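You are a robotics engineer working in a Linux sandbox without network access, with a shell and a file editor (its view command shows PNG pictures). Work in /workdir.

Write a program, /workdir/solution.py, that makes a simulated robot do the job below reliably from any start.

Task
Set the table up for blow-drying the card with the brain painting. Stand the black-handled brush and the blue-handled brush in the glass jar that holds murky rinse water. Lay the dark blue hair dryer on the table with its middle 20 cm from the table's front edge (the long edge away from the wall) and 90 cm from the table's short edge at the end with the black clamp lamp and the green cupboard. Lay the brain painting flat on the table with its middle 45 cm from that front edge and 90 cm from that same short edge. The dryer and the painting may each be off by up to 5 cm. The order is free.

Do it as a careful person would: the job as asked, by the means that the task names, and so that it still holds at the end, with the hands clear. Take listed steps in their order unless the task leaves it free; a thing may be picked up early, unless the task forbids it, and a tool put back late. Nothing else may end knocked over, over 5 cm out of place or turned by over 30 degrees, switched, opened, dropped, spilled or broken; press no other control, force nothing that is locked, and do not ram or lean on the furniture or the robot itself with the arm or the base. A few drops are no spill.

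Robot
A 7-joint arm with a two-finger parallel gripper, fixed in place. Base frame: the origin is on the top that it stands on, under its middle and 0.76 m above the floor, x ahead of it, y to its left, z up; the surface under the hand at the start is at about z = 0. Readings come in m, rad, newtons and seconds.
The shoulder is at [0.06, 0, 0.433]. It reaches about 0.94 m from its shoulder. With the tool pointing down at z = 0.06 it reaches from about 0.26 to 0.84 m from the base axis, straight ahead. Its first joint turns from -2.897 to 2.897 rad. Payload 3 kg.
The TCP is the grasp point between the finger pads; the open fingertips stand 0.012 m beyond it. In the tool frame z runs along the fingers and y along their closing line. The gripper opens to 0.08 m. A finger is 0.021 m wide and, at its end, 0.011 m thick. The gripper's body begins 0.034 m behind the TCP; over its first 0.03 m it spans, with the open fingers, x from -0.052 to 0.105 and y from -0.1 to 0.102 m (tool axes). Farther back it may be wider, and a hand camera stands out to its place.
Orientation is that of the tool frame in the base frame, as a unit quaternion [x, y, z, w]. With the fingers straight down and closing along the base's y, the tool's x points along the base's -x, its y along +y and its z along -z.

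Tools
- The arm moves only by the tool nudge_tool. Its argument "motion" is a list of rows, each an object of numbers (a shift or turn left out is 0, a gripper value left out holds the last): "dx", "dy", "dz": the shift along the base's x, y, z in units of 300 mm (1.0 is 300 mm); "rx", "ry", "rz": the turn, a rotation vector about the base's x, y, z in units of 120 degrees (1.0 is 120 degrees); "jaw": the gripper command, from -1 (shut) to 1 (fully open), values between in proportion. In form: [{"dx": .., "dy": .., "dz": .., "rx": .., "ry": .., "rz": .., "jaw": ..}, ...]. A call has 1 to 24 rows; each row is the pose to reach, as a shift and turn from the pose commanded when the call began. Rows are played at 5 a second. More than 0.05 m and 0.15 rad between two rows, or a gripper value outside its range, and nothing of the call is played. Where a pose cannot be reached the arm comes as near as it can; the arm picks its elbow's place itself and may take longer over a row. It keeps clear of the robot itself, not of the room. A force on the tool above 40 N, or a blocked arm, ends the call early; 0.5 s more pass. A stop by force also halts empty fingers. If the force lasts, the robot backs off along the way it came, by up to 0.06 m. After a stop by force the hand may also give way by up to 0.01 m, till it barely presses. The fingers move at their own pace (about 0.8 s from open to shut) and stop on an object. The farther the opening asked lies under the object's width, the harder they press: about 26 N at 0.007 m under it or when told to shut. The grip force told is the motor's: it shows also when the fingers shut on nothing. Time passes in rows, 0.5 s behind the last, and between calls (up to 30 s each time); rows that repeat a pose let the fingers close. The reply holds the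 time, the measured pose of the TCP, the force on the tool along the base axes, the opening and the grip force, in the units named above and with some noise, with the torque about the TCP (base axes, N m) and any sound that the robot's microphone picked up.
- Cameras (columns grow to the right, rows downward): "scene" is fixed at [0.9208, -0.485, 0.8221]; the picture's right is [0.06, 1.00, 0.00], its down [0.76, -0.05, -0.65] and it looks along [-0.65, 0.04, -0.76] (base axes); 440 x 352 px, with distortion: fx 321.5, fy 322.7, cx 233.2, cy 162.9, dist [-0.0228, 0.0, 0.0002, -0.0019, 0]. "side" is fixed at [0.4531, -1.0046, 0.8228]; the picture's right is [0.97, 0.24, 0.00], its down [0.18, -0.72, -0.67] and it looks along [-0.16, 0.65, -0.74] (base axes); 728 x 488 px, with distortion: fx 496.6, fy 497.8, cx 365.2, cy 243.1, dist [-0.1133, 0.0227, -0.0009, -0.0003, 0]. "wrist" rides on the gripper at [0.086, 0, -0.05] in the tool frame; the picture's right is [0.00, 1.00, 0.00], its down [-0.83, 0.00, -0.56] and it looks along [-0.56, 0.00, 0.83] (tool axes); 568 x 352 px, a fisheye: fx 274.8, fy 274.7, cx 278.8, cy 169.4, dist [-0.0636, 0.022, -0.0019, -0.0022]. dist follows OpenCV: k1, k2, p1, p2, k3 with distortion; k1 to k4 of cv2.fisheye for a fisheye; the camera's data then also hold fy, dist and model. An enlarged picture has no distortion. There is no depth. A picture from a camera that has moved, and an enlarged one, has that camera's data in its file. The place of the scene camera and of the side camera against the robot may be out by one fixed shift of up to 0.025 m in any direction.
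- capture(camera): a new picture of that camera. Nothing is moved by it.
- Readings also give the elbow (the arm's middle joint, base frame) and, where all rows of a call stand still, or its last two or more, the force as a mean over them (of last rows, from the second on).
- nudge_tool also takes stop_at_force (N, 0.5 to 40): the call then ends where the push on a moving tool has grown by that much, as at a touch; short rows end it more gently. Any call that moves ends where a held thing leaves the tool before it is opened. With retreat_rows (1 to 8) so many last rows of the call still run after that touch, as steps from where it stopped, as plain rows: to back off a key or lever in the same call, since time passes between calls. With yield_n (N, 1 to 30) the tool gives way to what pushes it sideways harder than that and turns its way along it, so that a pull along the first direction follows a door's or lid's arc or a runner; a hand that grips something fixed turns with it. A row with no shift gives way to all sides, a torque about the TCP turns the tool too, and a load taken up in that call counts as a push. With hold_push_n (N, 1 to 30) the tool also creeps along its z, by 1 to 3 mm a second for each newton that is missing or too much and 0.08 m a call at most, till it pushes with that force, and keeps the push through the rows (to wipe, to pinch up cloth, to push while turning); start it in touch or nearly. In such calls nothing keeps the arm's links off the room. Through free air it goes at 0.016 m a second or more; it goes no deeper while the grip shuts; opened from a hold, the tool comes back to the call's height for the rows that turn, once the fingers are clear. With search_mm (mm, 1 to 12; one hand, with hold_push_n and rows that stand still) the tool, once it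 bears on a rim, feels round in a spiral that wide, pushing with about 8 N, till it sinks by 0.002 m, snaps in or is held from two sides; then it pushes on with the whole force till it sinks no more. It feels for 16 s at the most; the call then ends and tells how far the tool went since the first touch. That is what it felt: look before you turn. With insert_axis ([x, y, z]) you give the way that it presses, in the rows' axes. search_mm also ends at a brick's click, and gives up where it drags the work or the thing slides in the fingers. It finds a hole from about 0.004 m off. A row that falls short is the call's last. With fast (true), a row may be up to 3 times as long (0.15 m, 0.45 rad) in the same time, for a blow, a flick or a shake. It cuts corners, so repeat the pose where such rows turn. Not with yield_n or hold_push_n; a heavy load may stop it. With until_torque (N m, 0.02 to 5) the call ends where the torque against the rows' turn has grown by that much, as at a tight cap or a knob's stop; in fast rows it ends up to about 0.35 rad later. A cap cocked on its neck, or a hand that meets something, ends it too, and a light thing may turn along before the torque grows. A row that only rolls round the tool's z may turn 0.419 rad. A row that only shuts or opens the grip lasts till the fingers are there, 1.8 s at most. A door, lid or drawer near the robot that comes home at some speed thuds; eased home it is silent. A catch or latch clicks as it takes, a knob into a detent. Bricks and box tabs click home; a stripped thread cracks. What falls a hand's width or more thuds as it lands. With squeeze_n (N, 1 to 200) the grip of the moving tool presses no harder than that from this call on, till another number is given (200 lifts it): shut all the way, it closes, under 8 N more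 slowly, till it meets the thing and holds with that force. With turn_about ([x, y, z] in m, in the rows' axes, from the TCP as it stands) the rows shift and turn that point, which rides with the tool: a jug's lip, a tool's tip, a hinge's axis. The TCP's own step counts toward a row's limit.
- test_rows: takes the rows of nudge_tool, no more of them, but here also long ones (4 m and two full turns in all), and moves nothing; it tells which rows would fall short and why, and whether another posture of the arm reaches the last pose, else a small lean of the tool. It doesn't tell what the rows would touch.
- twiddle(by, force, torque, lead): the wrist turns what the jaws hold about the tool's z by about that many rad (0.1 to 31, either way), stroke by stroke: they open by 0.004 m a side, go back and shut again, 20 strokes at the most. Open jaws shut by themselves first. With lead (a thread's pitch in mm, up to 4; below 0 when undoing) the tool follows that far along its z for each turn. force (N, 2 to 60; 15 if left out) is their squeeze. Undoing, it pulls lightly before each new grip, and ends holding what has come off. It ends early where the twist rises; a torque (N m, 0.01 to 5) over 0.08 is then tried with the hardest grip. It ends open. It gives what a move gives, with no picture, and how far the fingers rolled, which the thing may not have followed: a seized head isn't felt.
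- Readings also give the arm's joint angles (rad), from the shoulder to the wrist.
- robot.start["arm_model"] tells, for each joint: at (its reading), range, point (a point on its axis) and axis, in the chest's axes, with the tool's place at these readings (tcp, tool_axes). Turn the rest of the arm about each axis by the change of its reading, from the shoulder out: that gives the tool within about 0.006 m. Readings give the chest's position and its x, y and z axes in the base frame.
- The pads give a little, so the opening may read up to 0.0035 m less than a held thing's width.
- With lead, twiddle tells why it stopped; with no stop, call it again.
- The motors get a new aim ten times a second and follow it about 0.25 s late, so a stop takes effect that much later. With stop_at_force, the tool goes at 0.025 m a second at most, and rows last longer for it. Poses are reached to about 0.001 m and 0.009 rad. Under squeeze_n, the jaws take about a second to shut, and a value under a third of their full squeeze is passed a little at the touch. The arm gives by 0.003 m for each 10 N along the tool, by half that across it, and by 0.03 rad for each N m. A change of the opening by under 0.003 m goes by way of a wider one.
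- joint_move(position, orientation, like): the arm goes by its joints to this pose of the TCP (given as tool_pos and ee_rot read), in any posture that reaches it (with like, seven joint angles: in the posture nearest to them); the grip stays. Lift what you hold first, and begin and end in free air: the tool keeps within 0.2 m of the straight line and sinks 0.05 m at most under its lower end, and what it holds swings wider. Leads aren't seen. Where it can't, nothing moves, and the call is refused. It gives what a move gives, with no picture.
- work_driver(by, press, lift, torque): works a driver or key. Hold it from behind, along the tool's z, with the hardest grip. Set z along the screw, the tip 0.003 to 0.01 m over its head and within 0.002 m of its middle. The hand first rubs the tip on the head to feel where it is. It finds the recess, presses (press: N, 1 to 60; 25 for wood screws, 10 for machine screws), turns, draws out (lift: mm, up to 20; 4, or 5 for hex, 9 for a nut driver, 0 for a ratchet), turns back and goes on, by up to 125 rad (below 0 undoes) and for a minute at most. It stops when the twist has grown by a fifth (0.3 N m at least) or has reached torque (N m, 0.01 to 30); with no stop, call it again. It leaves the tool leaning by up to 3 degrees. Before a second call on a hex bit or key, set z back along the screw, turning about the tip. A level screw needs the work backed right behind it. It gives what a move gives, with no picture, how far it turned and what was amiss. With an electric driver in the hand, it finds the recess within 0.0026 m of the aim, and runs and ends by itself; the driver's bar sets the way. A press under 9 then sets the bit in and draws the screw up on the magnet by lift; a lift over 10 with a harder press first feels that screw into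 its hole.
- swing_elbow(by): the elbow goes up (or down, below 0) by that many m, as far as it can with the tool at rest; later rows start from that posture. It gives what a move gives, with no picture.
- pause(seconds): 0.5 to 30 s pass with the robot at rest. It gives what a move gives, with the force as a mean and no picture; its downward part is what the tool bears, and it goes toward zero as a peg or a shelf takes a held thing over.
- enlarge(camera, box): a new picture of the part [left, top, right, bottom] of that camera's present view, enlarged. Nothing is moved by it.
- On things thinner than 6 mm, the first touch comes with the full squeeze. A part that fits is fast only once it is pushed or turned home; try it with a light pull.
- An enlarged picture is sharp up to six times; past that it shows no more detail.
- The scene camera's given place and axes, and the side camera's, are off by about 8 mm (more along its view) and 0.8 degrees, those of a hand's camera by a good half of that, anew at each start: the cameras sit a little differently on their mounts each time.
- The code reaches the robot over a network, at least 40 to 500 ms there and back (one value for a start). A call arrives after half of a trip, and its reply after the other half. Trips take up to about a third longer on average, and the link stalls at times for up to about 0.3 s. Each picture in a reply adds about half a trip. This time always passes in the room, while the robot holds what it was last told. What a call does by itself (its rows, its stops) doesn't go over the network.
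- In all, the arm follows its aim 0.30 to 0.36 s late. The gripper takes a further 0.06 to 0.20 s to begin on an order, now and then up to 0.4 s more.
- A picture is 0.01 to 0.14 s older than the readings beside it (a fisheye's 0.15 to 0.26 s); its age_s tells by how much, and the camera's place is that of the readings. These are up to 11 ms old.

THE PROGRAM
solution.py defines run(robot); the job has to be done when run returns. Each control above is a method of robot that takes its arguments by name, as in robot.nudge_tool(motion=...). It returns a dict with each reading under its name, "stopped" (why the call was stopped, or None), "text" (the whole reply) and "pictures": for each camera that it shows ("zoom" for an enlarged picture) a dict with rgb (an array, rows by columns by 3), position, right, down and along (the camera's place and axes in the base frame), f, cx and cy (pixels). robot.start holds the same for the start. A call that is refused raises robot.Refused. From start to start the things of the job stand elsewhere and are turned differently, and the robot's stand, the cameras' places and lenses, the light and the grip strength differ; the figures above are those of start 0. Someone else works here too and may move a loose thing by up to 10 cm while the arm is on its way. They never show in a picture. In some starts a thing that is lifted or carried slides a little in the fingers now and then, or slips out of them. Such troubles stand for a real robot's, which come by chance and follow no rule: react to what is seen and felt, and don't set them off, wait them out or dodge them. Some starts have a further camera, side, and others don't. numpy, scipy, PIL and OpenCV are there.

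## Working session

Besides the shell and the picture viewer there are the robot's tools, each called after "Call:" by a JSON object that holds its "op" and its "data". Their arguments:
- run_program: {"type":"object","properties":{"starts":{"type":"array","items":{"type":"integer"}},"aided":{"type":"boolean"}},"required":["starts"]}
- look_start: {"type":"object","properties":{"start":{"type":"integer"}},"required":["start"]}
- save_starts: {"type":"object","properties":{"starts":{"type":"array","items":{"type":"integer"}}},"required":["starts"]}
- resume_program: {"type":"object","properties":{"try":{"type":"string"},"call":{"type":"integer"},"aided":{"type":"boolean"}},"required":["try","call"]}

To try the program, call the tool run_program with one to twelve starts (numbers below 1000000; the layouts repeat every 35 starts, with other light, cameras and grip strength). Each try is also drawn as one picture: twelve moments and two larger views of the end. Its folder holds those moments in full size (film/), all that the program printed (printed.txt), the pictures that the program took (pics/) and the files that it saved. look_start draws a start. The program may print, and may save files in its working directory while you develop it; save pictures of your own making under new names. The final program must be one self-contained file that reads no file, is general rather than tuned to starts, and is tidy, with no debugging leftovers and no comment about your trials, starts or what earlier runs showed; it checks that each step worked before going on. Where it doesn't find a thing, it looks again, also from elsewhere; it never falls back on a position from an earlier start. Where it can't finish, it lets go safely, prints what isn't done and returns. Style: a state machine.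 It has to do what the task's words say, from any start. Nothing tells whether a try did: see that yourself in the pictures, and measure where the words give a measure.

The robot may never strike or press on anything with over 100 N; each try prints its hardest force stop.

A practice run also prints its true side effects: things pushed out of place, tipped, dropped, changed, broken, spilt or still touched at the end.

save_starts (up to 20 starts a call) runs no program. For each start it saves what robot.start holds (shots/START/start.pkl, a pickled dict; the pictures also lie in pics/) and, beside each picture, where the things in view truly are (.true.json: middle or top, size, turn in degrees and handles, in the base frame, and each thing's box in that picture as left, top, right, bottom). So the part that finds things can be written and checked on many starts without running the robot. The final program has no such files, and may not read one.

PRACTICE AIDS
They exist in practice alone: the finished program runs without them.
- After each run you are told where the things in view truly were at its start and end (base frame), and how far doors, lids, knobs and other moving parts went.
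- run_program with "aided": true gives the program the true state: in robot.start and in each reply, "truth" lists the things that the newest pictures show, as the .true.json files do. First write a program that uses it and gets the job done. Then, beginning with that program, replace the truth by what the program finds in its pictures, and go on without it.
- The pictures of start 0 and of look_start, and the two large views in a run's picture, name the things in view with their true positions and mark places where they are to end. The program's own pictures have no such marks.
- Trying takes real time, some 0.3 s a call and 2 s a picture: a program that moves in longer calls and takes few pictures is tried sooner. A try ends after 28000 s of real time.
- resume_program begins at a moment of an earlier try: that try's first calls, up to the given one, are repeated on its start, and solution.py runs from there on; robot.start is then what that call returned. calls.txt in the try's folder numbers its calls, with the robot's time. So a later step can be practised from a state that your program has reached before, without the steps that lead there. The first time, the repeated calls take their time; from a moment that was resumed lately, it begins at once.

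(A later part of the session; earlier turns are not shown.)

Call:
{"op": "run_program", "data": {"starts": [399,27,20,23,388,30], "aided": true}}

```text
start 399: the program ran to its end; ended at 530 s after 327 calls; force stops 0; side effects: none; picture: runs/044_start399/film.png
truly, at the start (base frame, m): flat brush middle [0.333, -0.412, 0.004], turned -26.0 degrees; rinse water jar middle [0.176, -0.474, 0.053], turned 6.0 degrees; round brush middle [0.217, -0.643, 0.004], turned 75.0 degrees; hair dryer middle [0.595, -0.534, 0.046], turned 129.0 degrees; work table front strip top [0.265, -0.654, 0.0], turned -45.0 degrees; brain painting middle [0.553, -0.32, 0.001]; paint-stained table middle top [0.439, -0.368, 0.0], turned -45.0 degrees
truly, at the end (base frame, m): flat brush middle [0.194, -0.468, 0.088], turned -133.0 degrees; rinse water jar middle [0.176, -0.474, 0.053], turned 6.0 degrees; round brush middle [0.191, -0.461, 0.083], turned -135.0 degrees; hair dryer middle [0.407, -0.669, 0.046], turned 38.0 degrees; work table front strip top [0.265, -0.654, 0.0], turned -45.0 degrees; brain painting middle [0.566, -0.497, 0.001]; paint-stained table middle top [0.439, -0.368, 0.0], turned -45.0 degrees; dryer filter lid middle [0.452, -0.544, 0.047], turned to -0.0 degrees (shut 0.0, open 110.0); cool shot button middle [0.424, -0.64, 0.031], slid to -0.0 (shut 0.0, open 0.004); dryer speed switch middle [0.458, -0.646, 0.045], slid to -0.0 (shut 0.0, open 0.016); dryer heat switch middle [0.474, -0.659, 0.041], slid to 0.016 (shut 0.0, open 0.016)
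truly, parts that move: dryer filter lid turns from 0 (shut) to 110 (open) degrees: -0 at the start, -0 to -0 on the way, -0 at the end; dryer speed switch slides from 0 (shut) to 16 (open) mm: -0 at the start, -0 to -0 on the way, -0 at the end; cool shot button slides from 0 (shut) to 4 (open) mm: -0 at the start, -0 to -0 on the way, -0 at the end; dryer heat switch slides from 0 (shut) to 16 (open) mm: 16 at the start, 15.8 to 16 on the way, 16 at the end; black lamp head turns from -25 (shut) to 40 (open) degrees: -0 at the start, -0 to -0 on the way, -0 at the end; white lamp head turns from -25 (shut) to 40 (open) degrees: -0 at the start, -0 to -0 on the way, -0 at the end
forced drag, z [-0.34  0.64 -0.69] [-0.008 -0.014  0.059]
GRASP_DRYER: the fingers have not closed on the dryer's waist
Done.

start 27: the program ran to its end; ended at 569 s after 323 calls; force stops 0; side effects: none; picture: runs/044_start27/film.png
truly, at the start (base frame, m): flat brush middle [0.4, -0.339, 0.004], turned -158.0 degrees; rinse water jar middle [0.088, -0.549, 0.053], turned -173.0 degrees; round brush middle [0.228, -0.665, 0.004], turned 101.0 degrees; hair dryer middle [0.627, -0.506, 0.046], turned 128.0 degrees; work table front strip top [0.265, -0.654, 0.0], turned -45.0 degrees; brain painting middle [0.553, -0.32, 0.001]; paint-stained table middle top [0.438, -0.368, 0.0], turned -45.0 degrees; black lamp head middle [0.442, -0.039, 0.422], turned to -0.0 degrees (shut -25.0, open 40.0); dryer filter lid middle [0.502, -0.462, 0.047], turned to -0.0 degrees (shut 0.0, open 110.0)
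truly, at the end (base frame, m): flat brush middle [0.096, -0.533, 0.087], turned -143.0 degrees; rinse water jar middle [0.088, -0.549, 0.053], turned -173.0 degrees; round brush middle [0.104, -0.54, 0.082], turned -142.0 degrees; hair dryer middle [0.396, -0.679, 0.046], turned 54.0 degrees; work table front strip top [0.265, -0.654, 0.0], turned -45.0 degrees; brain painting middle [0.563, -0.502, 0.001]; paint-stained table middle top [0.438, -0.368, 0.0], turned -45.0 degrees; dryer filter lid middle [0.403, -0.546, 0.047], turned to -0.0 degrees (shut 0.0, open 110.0); cool shot button middle [0.404, -0.646, 0.031], slid to -0.0 (shut 0.0, open 0.004); dryer speed switch middle [0.438, -0.642, 0.045], slid to -0.0 (shut 0.0, open 0.016); dryer heat switch middle [0.456, -0.65, 0.041], slid to 0.016 (shut 0.0, open 0.016)
truly, parts that move: black lamp head turns from -25 (shut) to 40 (open) degrees: -0 at the start, -0 to -0 on the way, -0 at the end; dryer filter lid turns from 0 (shut) to 110 (open) degrees: -0 at the start, -0 to -0 on the way, -0 at the end; dryer speed switch slides from 0 (shut) to 16 (open) mm: -0 at the start, -0 to -0 on the way, -0 at the end; dryer heat switch slides from 0 (shut) to 16 (open) mm: 16 at the start, 16 to 16 on the way, 16 at the end; white lamp head turns from -25 (shut) to 40 (open) degrees: -0 at the start, -0 to -0 on the way, -0 at the end; cool shot button slides from 0 (shut) to 4 (open) mm: -0 at the start, -0 to -0 on the way, -0 at the end
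forced drag, z [-0.34 -0.64 -0.69] [-0.008  0.014  0.059]
Done.

start 20: the program ran to its end; ended at 616 s after 436 calls; force stops 0; side effects: none; picture: runs/044_start20/film.png
truly, at the start (base frame, m): flat brush middle [0.423, -0.42, 0.004], turned -84.0 degrees; rinse water jar middle [0.098, -0.429, 0.053], turned -110.0 degrees; round brush middle [0.326, -0.712, 0.004], turned -122.0 degrees; hair dryer middle [0.568, -0.769, 0.046], turned 43.0 degrees; work table front strip top [0.265, -0.654, 0.0], turned -45.0 degrees; brain painting middle [0.553, -0.32, 0.001]; paint-stained table middle top [0.438, -0.368, 0.0], turned -45.0 degrees; black lamp head middle [0.442, -0.039, 0.422], turned to -0.0 degrees (shut -25.0, open 40.0); white lamp head middle [0.846, -0.311, 0.442], turned to -0.0 degrees (shut -25.0, open 40.0); bottle cap middle [0.728, -0.014, 0.099], turned -30.0 degrees; bottle cap middle [0.781, -0.067, 0.099], turned -44.0 degrees; bottle cap middle [0.675, 0.039, 0.099], turned -30.0 degrees; black paint bottle middle [0.728, -0.014, 0.052], turned -30.0 degrees; red oxide paint bottle middle [0.781, -0.067, 0.052], turned -44.0 degrees; teal paint bottle middle [0.675, 0.039, 0.052], turned -30.0 degrees; speckled paint box lid middle [0.636, -0.083, 0.009], turned to 180.0 degrees (shut 0.0, open 180.0)
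truly, at the end (base frame, m): flat brush middle [0.102, -0.402, 0.098], turned -136.0 degrees; rinse water jar middle [0.098, -0.429, 0.053], turned -110.0 degrees; round brush middle [0.101, -0.42, 0.076], turned -117.0 degrees; hair dryer middle [0.395, -0.68, 0.046], turned 37.0 degrees; work table front strip top [0.265, -0.654, 0.0], turned -45.0 degrees; brain painting middle [0.566, -0.498, 0.001]; paint-stained table middle top [0.438, -0.368, 0.0], turned -45.0 degrees
truly, parts that move: black lamp head turns from -25 (shut) to 40 (open) degrees: -0 at the start, -0 to -0 on the way, -0 at the end; white lamp head turns from -25 (shut) to 40 (open) degrees: -0 at the start, -0 to -0 on the way, -0 at the end; speckled paint box lid turns from 0 (shut) to 180 (open) degrees: 180 at the start, 180 to 180 on the way, 180 at the end; dryer filter lid turns from 0 (shut) to 110 (open) degrees: -0 at the start, -0 to -0 on the way, -0 at the end; cool shot button slides from 0 (shut) to 4 (open) mm: -0 at the start, -0 to -0 on the way, -0 at the end; dryer speed switch slides from 0 (shut) to 16 (open) mm: -0 at the start, -0 to -0 on the way, -0 at the end; dryer heat switch slides from 0 (shut) to 16 (open) mm: 16 at the start, 16 to 16 on the way, 16 at the end
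forced drag, z [-0.34 -0.64 -0.69] [-0.008  0.014  0.059]
Done.

start 23: the program ran to its end; ended at 1173 s after 738 calls; force stops 0; side effects: none; picture: runs/044_start23/film.png
truly, at the start (base frame, m): flat brush middle [0.368, -0.552, 0.004], turned -45.0 degrees; rinse water jar middle [0.091, -0.547, 0.053], turned 175.0 degrees; round brush middle [0.222, -0.583, 0.004], turned 56.0 degrees; hair dryer middle [0.641, -0.521, 0.046], turned -135.0 degrees; work table front strip top [0.265, -0.654, 0.0], turned -45.0 degrees; brain painting middle [0.553, -0.32, 0.001]; paint-stained table middle top [0.438, -0.368, 0.0], turned -45.0 degrees; black lamp head middle [0.442, -0.039, 0.422], turned to -0.0 degrees (shut -25.0, open 40.0)
truly, at the end (base frame, m): flat brush middle [0.065, -0.56, 0.094], turned 28.0 degrees; rinse water jar middle [0.087, -0.549, 0.053], turned 174.0 degrees; round brush middle [0.073, -0.565, 0.084], turned 22.0 degrees; hair dryer middle [0.382, -0.672, 0.046], turned -54.0 degrees; work table front strip top [0.265, -0.654, 0.0], turned -45.0 degrees; brain painting middle [0.567, -0.493, 0.001]; paint-stained table middle top [0.438, -0.368, 0.0], turned -45.0 degrees
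truly, parts that move: black lamp head turns from -25 (shut) to 40 (open) degrees: -0 at the start, -0 to -0 on the way, -0 at the end; dryer filter lid turns from 0 (shut) to 110 (open) degrees: -0 at the start, -0 to -0 on the way, -0 at the end; dryer heat switch slides from 0 (shut) to 16 (open) mm: 16 at the start, 15.9 to 16 on the way, 16 at the end; dryer speed switch slides from 0 (shut) to 16 (open) mm: -0 at the start, -0 to -0 on the way, -0 at the end; cool shot button slides from 0 (shut) to 4 (open) mm: -0 at the start, -0 to -0 on the way, -0 at the end; white lamp head turns from -25 (shut) to 40 (open) degrees: -0 at the start, -0 to -0 on the way, -0 at the end
GRASP_BRUSH: the fingers have not closed on the blue-handled brush
FETCH_BRUSH: the hand met something on its way
FETCH_BRUSH: the hand met something on its way
FETCH_BRUSH: the hand met something on its way
forced drag, z [-0.34  0.64 -0.69] [-0.008 -0.014  0.059]
GRASP_DRYER: the hand met something on its way
Done.

start 388: the program ran to its end; ended at 1172 s after 619 calls; force stops 1, the hardest at 40 N; side effects: none; picture: runs/044_start388/film.png
truly, at the start (base frame, m): flat brush middle [0.343, -0.337, 0.004], turned 119.0 degrees; rinse water jar middle [0.027, -0.511, 0.053], turned -161.0 degrees; round brush middle [0.248, -0.673, 0.004], turned 106.0 degrees; hair dryer middle [0.553, -0.605, 0.046], turned -130.0 degrees; work table front strip top [0.265, -0.654, 0.0], turned -45.0 degrees; brain painting middle [0.553, -0.32, 0.001]; paint-stained table middle top [0.439, -0.368, 0.0], turned -45.0 degrees
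truly, at the end (base frame, m): flat brush middle [0.037, -0.524, 0.087], turned 118.0 degrees; rinse water jar middle [0.027, -0.511, 0.053], turned -161.0 degrees; round brush middle [0.028, -0.531, 0.083], turned 125.0 degrees; hair dryer middle [0.391, -0.679, 0.048], turned -8.0 degrees; work table front strip top [0.265, -0.654, 0.0], turned -45.0 degrees; brain painting middle [0.569, -0.495, 0.001]; paint-stained table middle top [0.439, -0.368, 0.0], turned -45.0 degrees
truly, parts that move: dryer heat switch slides from 0 (shut) to 16 (open) mm: 16 at the start, 16 to 16 on the way, 16 at the end; dryer speed switch slides from 0 (shut) to 16 (open) mm: -0 at the start, -0 to -0 on the way, -0 at the end; dryer filter lid turns from 0 (shut) to 110 (open) degrees: -0 at the start, -0 to -0 on the way, -0 at the end; cool shot button slides from 0 (shut) to 4 (open) mm: -0 at the start, -0 to -0 on the way, -0 at the end; black lamp head turns from -25 (shut) to 40 (open) degrees: -0 at the start, -0 to -0 on the way, -0 at the end; white lamp head turns from -25 (shut) to 40 (open) degrees: -0 at the start, -0 to -0 on the way, -0 at the end
GRASP_BRUSH: the fingers have not closed on the black-handled brush
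forced drag, z [-0.34  0.64 -0.69] [-0.026 -0.013  0.059]
GRASP_DRYER: the fingers have not closed on the dryer's waist
Done.

start 30: the program ran to its end; ended at 970 s after 620 calls; force stops 0; side effects: none; picture: runs/044_start30/film.png
truly, at the start (base frame, m): flat brush middle [0.349, -0.446, 0.004], turned -96.0 degrees; rinse water jar middle [0.154, -0.592, 0.053], turned -98.0 degrees; round brush middle [0.323, -0.776, 0.004], turned -161.0 degrees; hair dryer middle [0.572, -0.546, 0.046], turned 47.0 degrees; work table front strip top [0.265, -0.654, 0.0], turned -45.0 degrees; brain painting middle [0.553, -0.32, 0.001]; paint-stained table middle top [0.439, -0.368, 0.0], turned -45.0 degrees; black lamp head middle [0.442, -0.039, 0.422], turned to -0.0 degrees (shut -25.0, open 40.0); indigo paint pan middle [0.516, -0.128, 0.008], turned -43.0 degrees; blank card middle [0.392, -0.074, 0.0]; violet paint pan middle [0.534, -0.144, 0.008], turned -43.0 degrees; sap green paint pan middle [0.552, -0.161, 0.008], turned -43.0 degrees; speckled paint box middle [0.561, -0.165, 0.009], turned -43.0 degrees; burnt sienna paint pan middle [0.57, -0.178, 0.008], turned -43.0 degrees; cobalt blue paint pan middle [0.54, -0.102, 0.008], turned -43.0 degrees; lamp black paint pan middle [0.588, -0.195, 0.008], turned -43.0 degrees
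truly, at the end (base frame, m): flat brush middle [0.168, -0.584, 0.086], turned -150.0 degrees; rinse water jar middle [0.154, -0.592, 0.053], turned -98.0 degrees; round brush middle [0.166, -0.576, 0.083], turned -156.0 degrees; hair dryer middle [0.397, -0.679, 0.046], turned 38.0 degrees; work table front strip top [0.265, -0.654, 0.0], turned -45.0 degrees; brain painting middle [0.566, -0.499, 0.001]; paint-stained table middle top [0.439, -0.368, 0.0], turned -45.0 degrees; cool shot button middle [0.414, -0.649, 0.031], slid to -0.0 (shut 0.0, open 0.004); dryer filter lid middle [0.442, -0.554, 0.047], turned to -0.0 degrees (shut 0.0, open 110.0); dryer speed switch middle [0.448, -0.656, 0.045], slid to -0.0 (shut 0.0, open 0.016); dryer heat switch middle [0.463, -0.669, 0.041], slid to 0.016 (shut 0.0, open 0.016)
truly, parts that move: black lamp head turns from -25 (shut) to 40 (open) degrees: -0 at the start, -0 to -0 on the way, -0 at the end; dryer filter lid turns from 0 (shut) to 110 (open) degrees: -0 at the start, -0 to -0 on the way, -0 at the end; cool shot button slides from 0 (shut) to 4 (open) mm: -0 at the start, -0 to -0 on the way, -0 at the end; dryer speed switch slides from 0 (shut) to 16 (open) mm: -0 at the start, -0 to -0 on the way, -0 at the end; dryer heat switch slides from 0 (shut) to 16 (open) mm: 16 at the start, 16 to 16 on the way, 16 at the end
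FETCH_BRUSH: the blue-handled brush has not come along
FETCH_BRUSH: the blue-handled brush has not come along
GRASP_DRYER: a motion ended early (stopped in row 7: the held thing left the tool; the commanded pose is now the measured one)
Done.
```

```bash
cd /workdir && ls dev tmp | head -100 && wc -l dev/job.py dev/sight.py && ls runs | tail -12 && cat dev/lg.sh
```

```text
dev:
__pycache__
b1.py
b10.py
b11.py
b2.py
b9.py
base.py
build.py
c9.py
calls.py
chk.py
d9.py
ds.py
e1.py
e2.py
e3.py
ed.py
f1.py
g1.py
h1.py
h2.py
h3.py
h4.py
h5.py
harness.py
j1.py
j2.py
job.py
k1.py
kin.py
l1.py
l2.py
l3.py
l4.py
lg.sh
m9.py
mont.py
o1.py
p1.py
p2.py
p3.py
plan.py
r1.py
s1.py
sight.py
t1.py
t10.py
t2.py
t3.py
t4.py
t5.py
t6.py
t7.py
t8.py
t9.py
v1.py
v2.py
v3.py
v4.py
v5.py
vis.py
w1.py
w2.py
w3.py
x_drag.py
x_grasp.py

tmp:
a.png
b.png
b10_0.pkl
b10_1.pkl
c.py
errs.pkl
f0.txt
g1a.txt
g1b.txt
h2.txt
job_v10.py
job_v10b.py
job_v3.py
job_v4.py
job_v5.py
job_v7.py
job_v8.py
job_v9.py
job_v9b.py
new.txt
o1
old
old.txt
p1_0.txt
p1_1.txt
p1_2.txt
p1_3.txt
p1_new.txt
p1_old.txt
p1a.txt
p1b.txt
 1067 dev/job.py
  501 dev/sight.py
 1568 total
042_start411
043_start14
043_start201
043_start255
043_start399
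043_start406
044_start20
044_start23
044_start27
044_start30
044_start388
044_start399
#!/bin/bash
# lg.sh run from to : compact log
awk -v a=${2:-0} -v b=${3:-9999} '{n=substr($0,2,3)+0; if(n>=a&&n<=b) print}' /workdir/runs/$1/log.txt | grep -v "CHOOSE\|grip 1.00\|grip -0.35\|find_edge" | sed -e 's/ [0-9.]*s$//' -e 's/the force on the tool //' -e 's/-handled brush//' -e 's/  */ /g' -e 's/find_//' -e 's/score //' | cut -c1-170
```

```bash
cd /workdir && sed -n 1,520p dev/job.py
```

```text
from sight import *
# BEGIN
DOWN = np.diag([-1.0, 1.0, -1.0])
CAMERA = np.array([0.086, 0.0, -0.05])
CAMERA_TILT = np.radians(30)
PINCH = np.array([0.0, 0.0, 0.009])
OPEN, BRUSH_OPENING = 0.08, 0.026
FETCH_OPENINGS = (0.018, 0.012, 0.007)
PINCH_ROLL = np.radians(15)
LIMB_RADIUS, EASY_REACH = 0.07, 0.78
FOREARM = ((0.0, 0.0), (0.0, 0.06), (0.07, 0.06), (0.13, 0.04), (0.19, 0.015), (0.25, 0.0), (0.31, 0.0), (0.37, 0.0))
HAND = np.array([[(-0.02, -0.103, -0.075), (0.02, 0.103, -0.034)],
                 [(-0.028, -0.1, -0.12), (0.028, 0.1, -0.075)],
                 [(-0.054, -0.03, -0.083), (-0.02, 0.03, -0.047)],
                 [(0.02, -0.014, -0.085), (0.112, 0.014, -0.051)],
                 [(-0.045, -0.045, -0.23), (0.045, 0.045, -0.12)]])
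FINGER = np.array([[(-0.0105, 0.0, -0.015), (0.0105, 0.013, 0.012)],
                   [(-0.0105, 0.0, -0.034), (0.0105, 0.026, -0.015)]])
PLATE = np.array([(-0.19, -0.11, 0.07), (0.125, -0.11, 0.07), (0.125, 0.195, 0.07), (-0.19, 0.195, 0.07)])
COLUMN = np.array([(0.06, 0.0, z, 0.09) for z in np.linspace(0.14, 0.45, 6)])
NOTHING = np.zeros((0, 4))


class Failure(Exception):
    """A step did not work out."""


def combinations(*ranges):
    return np.array(list(itertools.product(*ranges)), float).T


def tool(yaw, tilt=0.0, flip=0.0, roll=0.0):
    """Tool rotations with the fingers tilted from straight down towards the yaw; the camera trails unless flipped."""
    yaw, tilt, flip, roll = np.broadcast_arrays(yaw, tilt, flip, roll)
    return Rotation.from_euler("ZXY", np.stack([yaw, roll, -tilt], -1)).as_matrix() @ about_z(np.pi * flip) @ DOWN


def spheres(start, end, radius, count):
    """A row of spheres (x, y, z, radius), the form in which all obstacles are kept."""
    return np.column_stack([np.linspace(start, end, count), np.broadcast_to(radius, count)])


def placed(shape, position, rotation):
    """A shape of spheres at a pose, or at each of an array of poses."""
    centres = position[..., None, :] + shape[:, :3] @ np.swapaxes(rotation, -1, -2)
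    return np.concatenate([centres, np.broadcast_to(shape[:, 3:], (*centres.shape[:-1], 1))], -1)


def as_seen(shape, sighting):
    return placed(shape, sighting.place, about_z(sighting.yaw))


def gap(shapes, obstacles):
    """The least distance of each shape from the obstacles."""
    flat = shapes.reshape(-1, 4)
    distances = (cdist(flat[:, :3], obstacles[:, :3]) - obstacles[:, 3]).min(1, initial=1.0) - flat[:, 3]
    return distances.reshape(shapes.shape[:-1]).min(-1, initial=1.0)


def hand_gap(positions, rotations, boxes, obstacles):
    """The least distance of the hand's boxes from the obstacles, at each pose."""
    local = (obstacles[..., :3] - positions[..., None, :]) @ rotations
    distances = [np.linalg.norm(local - local.clip(low, high), axis=-1) for low, high in boxes]
    return (np.min(distances, 0) - obstacles[..., 3]).min(-1, initial=1.0)


def hand_height(positions, rotations, boxes):
    """The height of the lowest corner of the hand's boxes, at each pose."""
    return positions[:, 2] + (boxes * rotations[:, None, None, 2]).min(2).sum(2).min(1)


def finger_boxes(opening):
    finger = FINGER + [0.0, opening / 2, 0.0]
    return np.concatenate([finger, np.sort(finger * [1, -1, 1], 1)])


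def hand_boxes(opening):
    return np.concatenate([HAND, finger_boxes(opening)])


def pinching(spots, rotations, opening):
    """Tool positions with the fingertips on the table, on either side of a brush that lies at the spot."""
    corners = combinations((-0.008, 0.008), (-opening / 2 - 0.008, opening / 2 + 0.008), [0.013])
    height = -(rotations[..., 2, :] @ corners).min(-1, keepdims=True)
    return spots * FLAT + 0.004 * UP + (height - 0.004) / rotations[..., 2, 2:] * rotations[..., 2]


def looking_over(positions, rotations):
    """Tool positions from which the wrist camera sees the whole of a brush that is to be pinched."""
    return positions + 0.13 * UP + 0.05 * rotations[..., 0] * FLAT


class Kinematics:
    """The arm's model, for arrays of postures."""

    def __init__(self, start):
        model = start["arm_model"]
        chest, frame = np.array(start["chest position"]), np.array(start["chest axes"])
        self.zero = np.array(model["at"])
        self.low, self.high = np.array(model["range"]).T
        self.pivots = chest + model["point"] @ frame
        self.axes = unit(model["axis"] @ frame)
        self.tcp = chest + model["tcp"] @ frame
        self.tool = Rotation.from_matrix((model["tool_axes"] @ frame).T).as_matrix()

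    def forward(self, joints):
        rotation, shift = np.tile(np.eye(3), (len(joints), 1, 1)), np.zeros((len(joints), 3))
        pivots, axes = [], []
        for pivot, axis, angle in zip(self.pivots, self.axes, (joints - self.zero).T):
            pivots.append(rotation @ pivot + shift)
            axes.append(rotation @ axis)
            rotation = rotation @ Rotation.from_rotvec(angle[:, None] * axis).as_matrix()
            shift = pivots[-1] - rotation @ pivot
        return rotation @ self.tcp + shift, rotation @ self.tool, np.stack(pivots, 1), np.stack(axes, 1)

    def solve(self, positions, rotations, joints, steps=30):
        """Postures near the given ones that reach the poses, and whether they do."""
        low, high = self.low + 0.06, self.high - 0.06
        for _ in range(steps):
            at, facing, pivots, axes = self.forward(joints)
            error = np.hstack([positions - at, 0.3 * Rotation.from_matrix(rotations @ facing.mT).as_rotvec()])
            jacobian = np.concatenate([np.cross(axes, at[:, None] - pivots), 0.3 * axes], 2)
            for _ in range(2):
                step = (jacobian @ np.linalg.solve(jacobian.mT @ jacobian + 3e-4 * np.eye(6), error[..., None]))[..., 0]
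                jacobian = jacobian * ~((joints <= low) & (step < 0) | (joints >= high) & (step > 0))[..., None]
            joints = np.clip(joints + step / np.maximum(np.abs(step).max(1, keepdims=True) / 0.4, 1), low, high)
        return joints, np.linalg.norm(error, axis=1) < 0.002

    def seeds(self, positions, rotations, swing):
        """Elbow-up postures that face the poses, with the elbow swung aside."""
        azimuth = np.arctan2(*(positions - self.pivots[0]).T[1::-1])
        yaw = np.arctan2(-rotations[:, 0, 1], rotations[:, 1, 1])
        middle = (self.low[6] + self.high[6]) / 2
        return np.column_stack(np.broadcast_arrays(
            azimuth - 0.8 * swing, 0.4, swing, 1.8, 0.0, 0.8, middle + wrap(azimuth - yaw - middle)))

    def strain(self, joints):
        """A cost for being near a joint's limit, stretched out or swung aside."""
        room = np.minimum(joints - self.low, self.high - joints)
        return 3 * (0.3 - room).clip(0).sum(1) + 2 * (0.8 - joints[:, 3]).clip(0) + 0.3 * np.abs(joints[:, 2])

    def limbs(self, joints):
        """Spheres along the arm: the wide elbow, the forearm with its bulge on one side, and the wrist."""
        at, facing, pivots, axes = self.forward(joints)
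        centres = np.stack([pivots[:, 2] - 0.06 * axes[:, 2],
                            *(pivots[:, 3] + side * axes[:, 3] for side in (-0.045, 0.045)),
                            *(pivots[:, 5] - back * axes[:, 4] + side * axes[:, 5] for back, side in FOREARM),
                            *(at - back * facing[:, :, 2] for back in (0.1, 0.17, 0.23))], 1)
        return np.concatenate([centres, np.full((*centres.shape[:2], 1), LIMB_RADIUS)], -1)


class Arm:
    """The robot's motions, with its latest readings."""

    def __init__(self, robot):
        self.robot = robot
        self.read(robot.start)

    def read(self, reply):
        self.position = np.array(reply["tool_pos"])
        self.rotation = Rotation.from_quat(reply["ee_rot"]).as_matrix()
        self.joints = np.array(reply["joint angles"])
        self.opening = reply["opening"]
        self.at_rest = False
        return reply.get("stopped")

    def play(self, position, rotation, step, **options):
        """Move along a straight line; the reason if the motion was stopped."""
        shift, turn = position - self.position, Rotation.from_matrix(rotation @ self.rotation.T).as_rotvec()
        count = int(max(np.linalg.norm(shift) / step, np.linalg.norm(turn) / (4 * step))) + 1
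        row = np.concatenate([shift / 0.3, turn / np.radians(120)]) / count
        for done in range(0, count, 22):
            rows = np.minimum(np.arange(1, min(count - done, 22) + 3), min(count - done, 22))[:, None] * row
            motion = [dict(zip(("dx", "dy", "dz", "rx", "ry", "rz"), values)) for values in rows.tolist()]
            stopped = self.read(self.robot.nudge_tool(motion=motion, **options))
            if stopped:
                return stopped
        return None

    def move(self, position, rotation=None, step=0.03, **options):
        stopped = self.play(position, self.rotation if rotation is None else rotation, step, **options)
        if stopped or np.linalg.norm(position - self.position) > 0.015:
            raise Failure(f"a motion ended early ({stopped or 'out of reach'})")

    def feel(self, position, force, slack, step=0.012):
        """Move gently till the position or a touch; a touch that comes early is felt for a second time."""
        for _ in range(2):
            self.play(position, self.rotation, step, stop_at_force=force)
            if np.linalg.norm(position - self.position) < slack:
                return
        raise Failure("the hand met something on its way")

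    def touch_down(self, position):
        """Set the fingertips on the table, which they should meet at the position."""
        if self.position[2] > position[2] + 0.015:
            self.feel(position + 0.012 * UP, 4, 0.004)
        self.feel(position - 0.003 * UP, 3, 0.0055, step=0.0015)

    def swing(self, position, rotation, joints):
        stopped = self.read(self.robot.joint_move(
            position=position.tolist(), orientation=Rotation.from_matrix(rotation).as_quat().tolist(),
            like=joints.tolist()))
        if stopped:
            raise Failure(f"a motion ended early ({stopped})")

    def grip(self, opening):
        self.read(self.robot.nudge_tool(motion=[{"jaw": 2 * opening / OPEN - 1}] * 3))

    def settle(self):
        if not self.at_rest:
            self.read(self.robot.pause(seconds=0.5))
        self.at_rest = True


class Eyes:
    """The wrist and scene cameras, corrected by their errors of pose once these are known."""

    def __init__(self, robot, arm):
        self.robot, self.arm = robot, arm
        self.wrist_error = self.scene_error = np.zeros(6)

    def shoot(self, zoom=False):
        """A wrist picture with the hand's state."""
        self.arm.settle()
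        if zoom:
            lens = self.robot.start["pictures"]["wrist"]
            box = np.tile([lens["cx"], lens["cy"]], 2) + lens["f"] * np.array([-0.55, -0.55, 0.55, 0.45])
            picture = self.robot.enlarge(camera="wrist", box=box.astype(int).tolist())["pictures"]["zoom"]
        else:
            picture = self.robot.capture(camera="wrist")["pictures"]["wrist"]
        return picture, self.arm.position, self.arm.rotation, self.arm.opening

    def develop(self, shot):
        view = View(shot[0], self.wrist_error)
        view.hide_own_hand(*shot[1:])
        return view

    def wrist(self, zoom=False):
        return self.develop(self.shoot(zoom))

    def overview(self):
        return View(self.robot.start["pictures"]["scene"], self.scene_error)

    def scene(self, centre, radius):
        """The scene camera's enlarged view of a region, without the hand and its nearer finger."""
        self.arm.settle()
        whole = self.overview()
        pixel, half = whole.pixels(centre[None])[0], whole.lens["f"] * radius / np.linalg.norm(centre - whole.place)
        box = np.concatenate([pixel - half, pixel + half]).clip(0, np.tile(whole.rgb.shape[1::-1], 2))
        reply = self.robot.enlarge(camera="scene", box=box.astype(int).tolist())
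        view = View(reply["pictures"]["zoom"], self.scene_error)
        side = np.sign((view.place - self.arm.position) @ self.arm.rotation[:, 1])
        for low, high in np.concatenate([HAND, (FINGER + [0.0, self.arm.opening / 2, 0.0]) * [1, side, 1]]):
            view.hide(self.arm.position + combinations(*zip(low, high)).T @ self.arm.rotation.T)
        return view


@dataclass
class Table:
    """Its frame runs from the corner at the lamp's end along the front edge (x) and towards the wall (y)."""
    corner: np.ndarray
    yaw: float

    def point(self, local):
        return self.corner + local @ about_z(self.yaw).T

    def local(self, points):
        return (points - self.corner) @ about_z(self.yaw)


DRYER_GOAL, CARD_GOAL = np.array([0.90, 0.20, 0.0]), np.array([0.90, 0.45, 0.0])
DRYER_MIDDLE = np.array([0.0, -0.065, 0.0])
DRYER_GRIP = np.array([-0.033, 0.0, BARREL_HEIGHT])
WALL_SIDE = ((0.85, 0.1), (0.85, 0.27), (0.81, 0.44), (0.745, 0.62), (0.745, 0.75))
LAMP_HEAD = ((0.44, 0.685, 0.42), (0.54, 0.685, 0.42))


def brush_shape(brush, radius):
    return spheres((brush.butt, 0.0, 0.004), (brush.tip, 0.0, 0.004), radius, 32)


def dryer_shape(side):
    x = np.linspace(-0.1, 0.085, 14)
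    barrel = spheres((x[0], 0, 0), (x[-1], 0, 0), np.interp(x, BARREL_X, BARREL_RADIUS) + 0.001, len(x))
    return np.vstack([barrel, spheres(*DRYER_HANDLE, 0.02, 7)]) * [1, side, 1, 1] + [0, 0, BARREL_HEIGHT, 0]


class Scene:
    """What has been seen of the table and the things on it; None or absent where a thing has not been found."""

    def __init__(self):
        self.table = self.jar = self.dryer = self.card = None
        self.lying, self.standing, self.cord = {}, {}, NOTHING

    def fixtures(self):
        """The robot's plate and column, and the lamps and things along the wall."""
        rows = [COLUMN, *(spheres(a, b, 0.03, 12) for a, b in zip(PLATE, np.roll(PLATE, 1, 0)))]
        if self.table:
            rows += [spheres(*self.table.point([(0.2, *row), (1.4, *row)]), 0.1, 16) for row in WALL_SIDE]
            rows.append(spheres(*self.table.point(LAMP_HEAD), 0.07, 4))
        return np.vstack(rows)

    def jar_spheres(self):
        if not self.jar:
            return NOTHING
        rim = np.column_stack([JAR_MOUTH * heading(CIRCLE) + (JAR_HEIGHT - 0.005) * UP, np.full(len(CIRCLE), 0.005)])
        return np.vstack([rim, spheres(0 * UP, 0.07 * UP, JAR_RADIUS, 6)]) + [*self.jar.place, 0]

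    def standing_spheres(self):
        return np.vstack([NOTHING, *(spheres(*ends, 0.005, 20) for ends in self.standing.values())])

    def dryer_spheres(self):
        return as_seen(dryer_shape(self.dryer.side), self.dryer) if self.dryer else NOTHING

    def lying_spheres(self, brushes, radius):
        return np.vstack([NOTHING, *(as_seen(brush_shape(brush, radius), self.lying[brush]) for brush in brushes)])

    def flat_spheres(self, but=None):
        """The room around the card and the lying brushes."""
        card = [*self.card.place, 0.07] if self.card else NOTHING
        return np.vstack([card, self.lying_spheres(self.lying.keys() - {but}, 0.04)])

    def touches_cord(self, brush):
        """Whether the cord lies at the brush, or where the fingers would come down beside it."""
        fingers = as_seen(np.array([[brush.butt + 0.045, 0.0, 0.004, 0.03]]), self.lying[brush])
        return gap(np.vstack([self.lying_spheres([brush], 0.016), fingers]), self.cord) < 0

    def obstacles(self, with_dryer=True):
        return np.vstack([self.fixtures(), self.jar_spheres(), self.standing_spheres(),
                          self.dryer_spheres() if with_dryer else NOTHING])

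    def dryer_is_placed(self, tolerance):
        if not self.dryer:
            return False
        middle = self.dryer.place + about_z(self.dryer.yaw) @ (self.dryer.side * DRYER_MIDDLE)
        return np.linalg.norm(self.table.local(middle) - DRYER_GOAL) < tolerance

    def card_is_placed(self, tolerance):
        return bool(self.card) and np.linalg.norm(self.table.local(self.card.place) - CARD_GOAL) < tolerance

    def remaining(self, tolerance):
        """The parts of the job that are not seen to be done."""
        parts = {f"the {brush.name} does not stand in the jar": brush in self.standing for brush in BRUSHES}
        parts["the hair dryer is not at its place"] = self.dryer_is_placed(tolerance)
        parts["the brain painting is not at its place"] = self.card_is_placed(tolerance)
        return [part for part, done in parts.items() if not done]


@dataclass
class Path:
    """Tool poses to pass through, the posture for the first, and the parameters that they were made from."""
    positions: np.ndarray
    rotations: np.ndarray
    joints: np.ndarray
    choice: np.ndarray


@dataclass
class Hold:
    """A brush in the fingers: how far its tip is ahead of them, and in which direction of the tool's frame."""
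    brush: Brush
    ahead: float
    direction: np.ndarray

    @property
    def tip(self):
        return PINCH + self.ahead * self.direction

    def spheres(self):
        return spheres(self.tip, self.tip - self.brush.length * self.direction, 0.005, 12)

    def sweep(self):
        """The room that the brush can take up if it swings and slides in the fingers."""
        return np.array([[*PINCH, self.ahead + 0.02]])


class Planner:
    """Chooses the cheapest of many candidate motions that the arm can make without touching anything."""

    def __init__(self, kinematics, arm, scene):
        self.kinematics, self.arm, self.scene = kinematics, arm, scene
        self.random = np.random.default_rng(0)
        self.variety = 0.0

    def clearance(self, joints, opening, obstacles):
        positions, rotations, _, _ = self.kinematics.forward(joints)
        limbs = self.kinematics.limbs(joints)
        return np.min([hand_gap(positions, rotations, hand_boxes(opening), obstacles), gap(limbs, obstacles),
                       hand_height(positions, rotations, HAND) + 0.003, limbs[..., 2].min(1) - LIMB_RADIUS], 0)

    def can_pinch(self, spots, rotation):
        """Whether the arm could come to take a brush at each of the spots."""
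        rotations = np.tile(rotation, (len(spots), 1, 1))
        positions = pinching(spots, rotations, BRUSH_OPENING)
        joints, reached = self.kinematics.solve(positions, rotations, self.kinematics.seeds(positions, rotations, 0.0))
        return reached & (self.clearance(joints, BRUSH_OPENING, self.scene.obstacles()) > 0.015)

    def best_path(self, choices, costs, positions, rotations, opening, obstacles, margin=0.008):
        """The positions and rotations are lists of waypoints, each with one entry per candidate."""
        positions, rotations = np.stack(positions, 1), np.stack(rotations, 1)
        costs = costs + self.variety * self.random.random(len(costs))
        order = np.argsort(costs)[:min(np.isfinite(costs).sum(), 2400)]
        best, lowest = None, np.inf
        for begin in range(0, len(order), 120):
            if costs[order[begin]] + 1 > lowest:
                break
            index, swing = combinations(order[begin:begin + 120], (0.0, -0.7, 0.7))
            index = index.astype(int)
            seeds = self.kinematics.seeds(positions[index, 0], rotations[index, 0], swing)
            first = joints = self.kinematics.solve(positions[index, 0], rotations[index, 0], seeds)[0]
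            strain = np.zeros(len(index))
            for k in range(positions.shape[1]):
                joints, reached = self.kinematics.solve(positions[index, k], rotations[index, k], joints, steps=8)
                free = reached & (self.clearance(joints, opening, obstacles) > margin)
                strain = np.maximum(strain, self.kinematics.strain(joints))
                index, first, joints, strain = index[free], first[free], joints[free], strain[free]
                if not len(index):
                    break
            else:
                total = costs[index] + strain + 0.15 * np.linalg.norm(first - self.arm.joints, axis=1)
                if total.min() < lowest:
                    lowest, pick = total.min(), index[total.argmin()]
                    best = Path(positions[pick], rotations[pick], first[total.argmin()], choices[:, pick])
        return best

    def carrying_room(self, hold, positions, rotations, obstacles):
        """The room around a brush on its way: it stays over the table, and no nearer to the jar than at the ends."""
        brush = placed(hold.spheres(), positions, rotations)
        from_jar = gap(placed(hold.sweep(), positions, rotations), self.scene.jar_spheres())
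        return np.min([gap(brush, obstacles), brush[..., 2].min(1) - 0.05,
                       self.scene.table.local(brush[..., :3].mean(1))[:, 1] + 0.02,
                       from_jar - min(from_jar[0], from_jar[-1], 0.04) + 0.04], 0)

    def route(self, goal, hold):
        """Postures from the present one to the goal, in a line that bulges away from obstacles if it has to."""
        line = np.linspace(self.arm.joints, goal, 17)
        positions, rotations, _, _ = self.kinematics.forward(line)
        bulge = np.sqrt(np.sin(np.linspace(0, np.pi, len(line))))[:, None]
        aside = (0, -0.08, 0.08, -0.16, 0.16)
        detours = combinations(aside, aside, (0, 0.06, 0.12, 0.2, -0.06)).T
        obstacles = self.scene.obstacles()
        best, widest = None, 0.005
        for detour in sorted(detours, key=np.linalg.norm):
            joints = line
            if detour.any():
                joints, _ = self.kinematics.solve(positions + bulge * detour, rotations, line, steps=8)
            at, facing, _, _ = self.kinematics.forward(joints)
            room = np.minimum(self.clearance(joints, self.arm.opening, obstacles),
                              hand_height(at, facing, hand_boxes(OPEN)) - 0.06)
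            if hold:
                room = np.minimum(room, self.carrying_room(hold, at, facing, obstacles))
            if room[1:-1].min() > widest:
                widest = room[1:-1].min()
                stride = int(np.clip(14 / (np.abs(goal - line[0]).max() + 0.01), 2, 4 if detour.any() else 16))
                best = joints[stride:-1:stride]
            if best is not None and widest > min(0.04, room[0], room[-1]) - 0.005:
                break
        if best is None:
            raise Failure("there is no free way for the arm")
        return best

    def viewpoint(self, spot, distance, yaws, slant):
        """A pose from which the wrist camera looks at the spot, about that far off the vertical."""
        yaw, off = choices = combinations(yaws, np.radians([0, -15, 15, -30, 30]))
        sight = heading(yaw) * np.sin(slant + off)[:, None] - UP * np.cos(slant + off)[:, None]
        rotations = tool(yaw, slant + off - CAMERA_TILT)
        positions = spot - distance * sight - rotations @ CAMERA
        return self.best_path(choices, 4 * np.abs(off), [positions], [rotations], OPEN, self.scene.obstacles(), 0.04)

    def snagging(self, positions, rotations, opening):
        """A cost for fingers that come near the dryer's cord."""
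        return 5 * ramp(hand_gap(positions, rotations, finger_boxes(opening), self.scene.cord), 0.006, 0.0)

    def brush_grasp(self, brush, with_dryer=True):
        """A pen grip near the butt, so that the bristles can reach the bottom of the jar."""
        seen = self.scene.lying[brush]
        flip, tilt, skew, reach = choices = combinations(
            (0, 1), np.radians([10, 18, 0]), np.radians([0, -15, 15]), (0.036, 0.045, 0.056, 0.07))
        rotations = tool(seen.yaw + skew, tilt, flip)
        spots = seen.place + (brush.butt + reach)[:, None] * heading(seen.yaw)
        grasps = pinching(spots, rotations, BRUSH_OPENING)
        costs = (6 * np.abs(tilt - np.radians(8)) + 4 * np.abs(skew) + 40 * np.abs(reach - 0.25 * brush.length)
                 + self.snagging(grasps, rotations, BRUSH_OPENING))
        positions = [looking_over(grasps, rotations), *(grasps + rise * UP for rise in (0.13, 0.08, 0.04, 0.0))]
        obstacles = self.scene.obstacles(with_dryer)
        return self.best_path(choices, costs, positions, [rotations] * 5, BRUSH_OPENING, obstacles)

    def brush_draws(self, brush):
        """The best shifts of a lying brush to where it can be grasped, clear of the cord, and their costs."""
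        scene, seen = self.scene, self.scene.lying[brush]
        way, distance = combinations(CIRCLE[::2], (0.05, 0.09, 0.13, 0.17))
        shifts = distance[:, None] * heading(seen.yaw + way)
        swept = placed(brush_shape(brush, 0.01), seen.place + np.linspace(0, shifts, 6, axis=1), about_z(seen.yaw))
        room = gap(swept, np.vstack([scene.obstacles(), scene.flat_spheres(but=brush)]))
        slack = gap(swept, scene.cord)
        across = scene.table.local(swept[:, -1, :, :3])[..., 1]
        free = ((room[:, 1:].min(1) > np.minimum(0.0, room[:, 0])) & (slack[:, -1] > 0.01)
                & (across.min(1) > 0.03) & (across.max(1) < 0.55))
        grips = seen.place + (brush.butt + 0.045) * heading(seen.yaw) + shifts
        free &= self.can_pinch(grips, tool(seen.yaw)) | self.can_pinch(grips, tool(seen.yaw, flip=1))
        reach = np.linalg.norm(swept[:, -1, 0, :3] - self.kinematics.pivots[0], axis=1)
        costs = (6 * distance + 30 * (reach - 0.84).clip(0) + ramp(slack[:, -1], 0.03, 0.01)
                 + 3 * ramp(slack[:, 1:], 0.005, 0.0).mean(1) * np.abs(np.sin(way)))
        best = np.flatnonzero(free)[np.argsort(costs[free])[:10]]
        return costs[best], shifts[best]

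    def brush_fetch(self, brush):
        """Pinch the brush and draw it along the table: by the thick of its handle, unless the cord may lie on that."""
        seen = self.scene.lying[brush]
        draw_costs, draws = self.brush_draws(brush)
        if not len(draws):
            return None
        draw, flip, tilt, roll, along = choices = combinations(
            range(len(draws)), (0, 1), np.radians([0, -10, 10, -20, 20, -35, 35]),
            np.radians([0, -10, 10, -14, 14, -18, 18]),
            (0.0, -0.015, 0.03, -0.045, brush.butt + 0.04, brush.butt + 0.02))
        shifts = draws[draw.astype(int)]
        rotations = tool(seen.yaw, tilt, flip, roll)
        grasps = pinching(seen.place + along[:, None] * heading(seen.yaw), rotations, FETCH_OPENINGS[0])
        track = np.linspace(grasps, grasps + shifts, 3)
```

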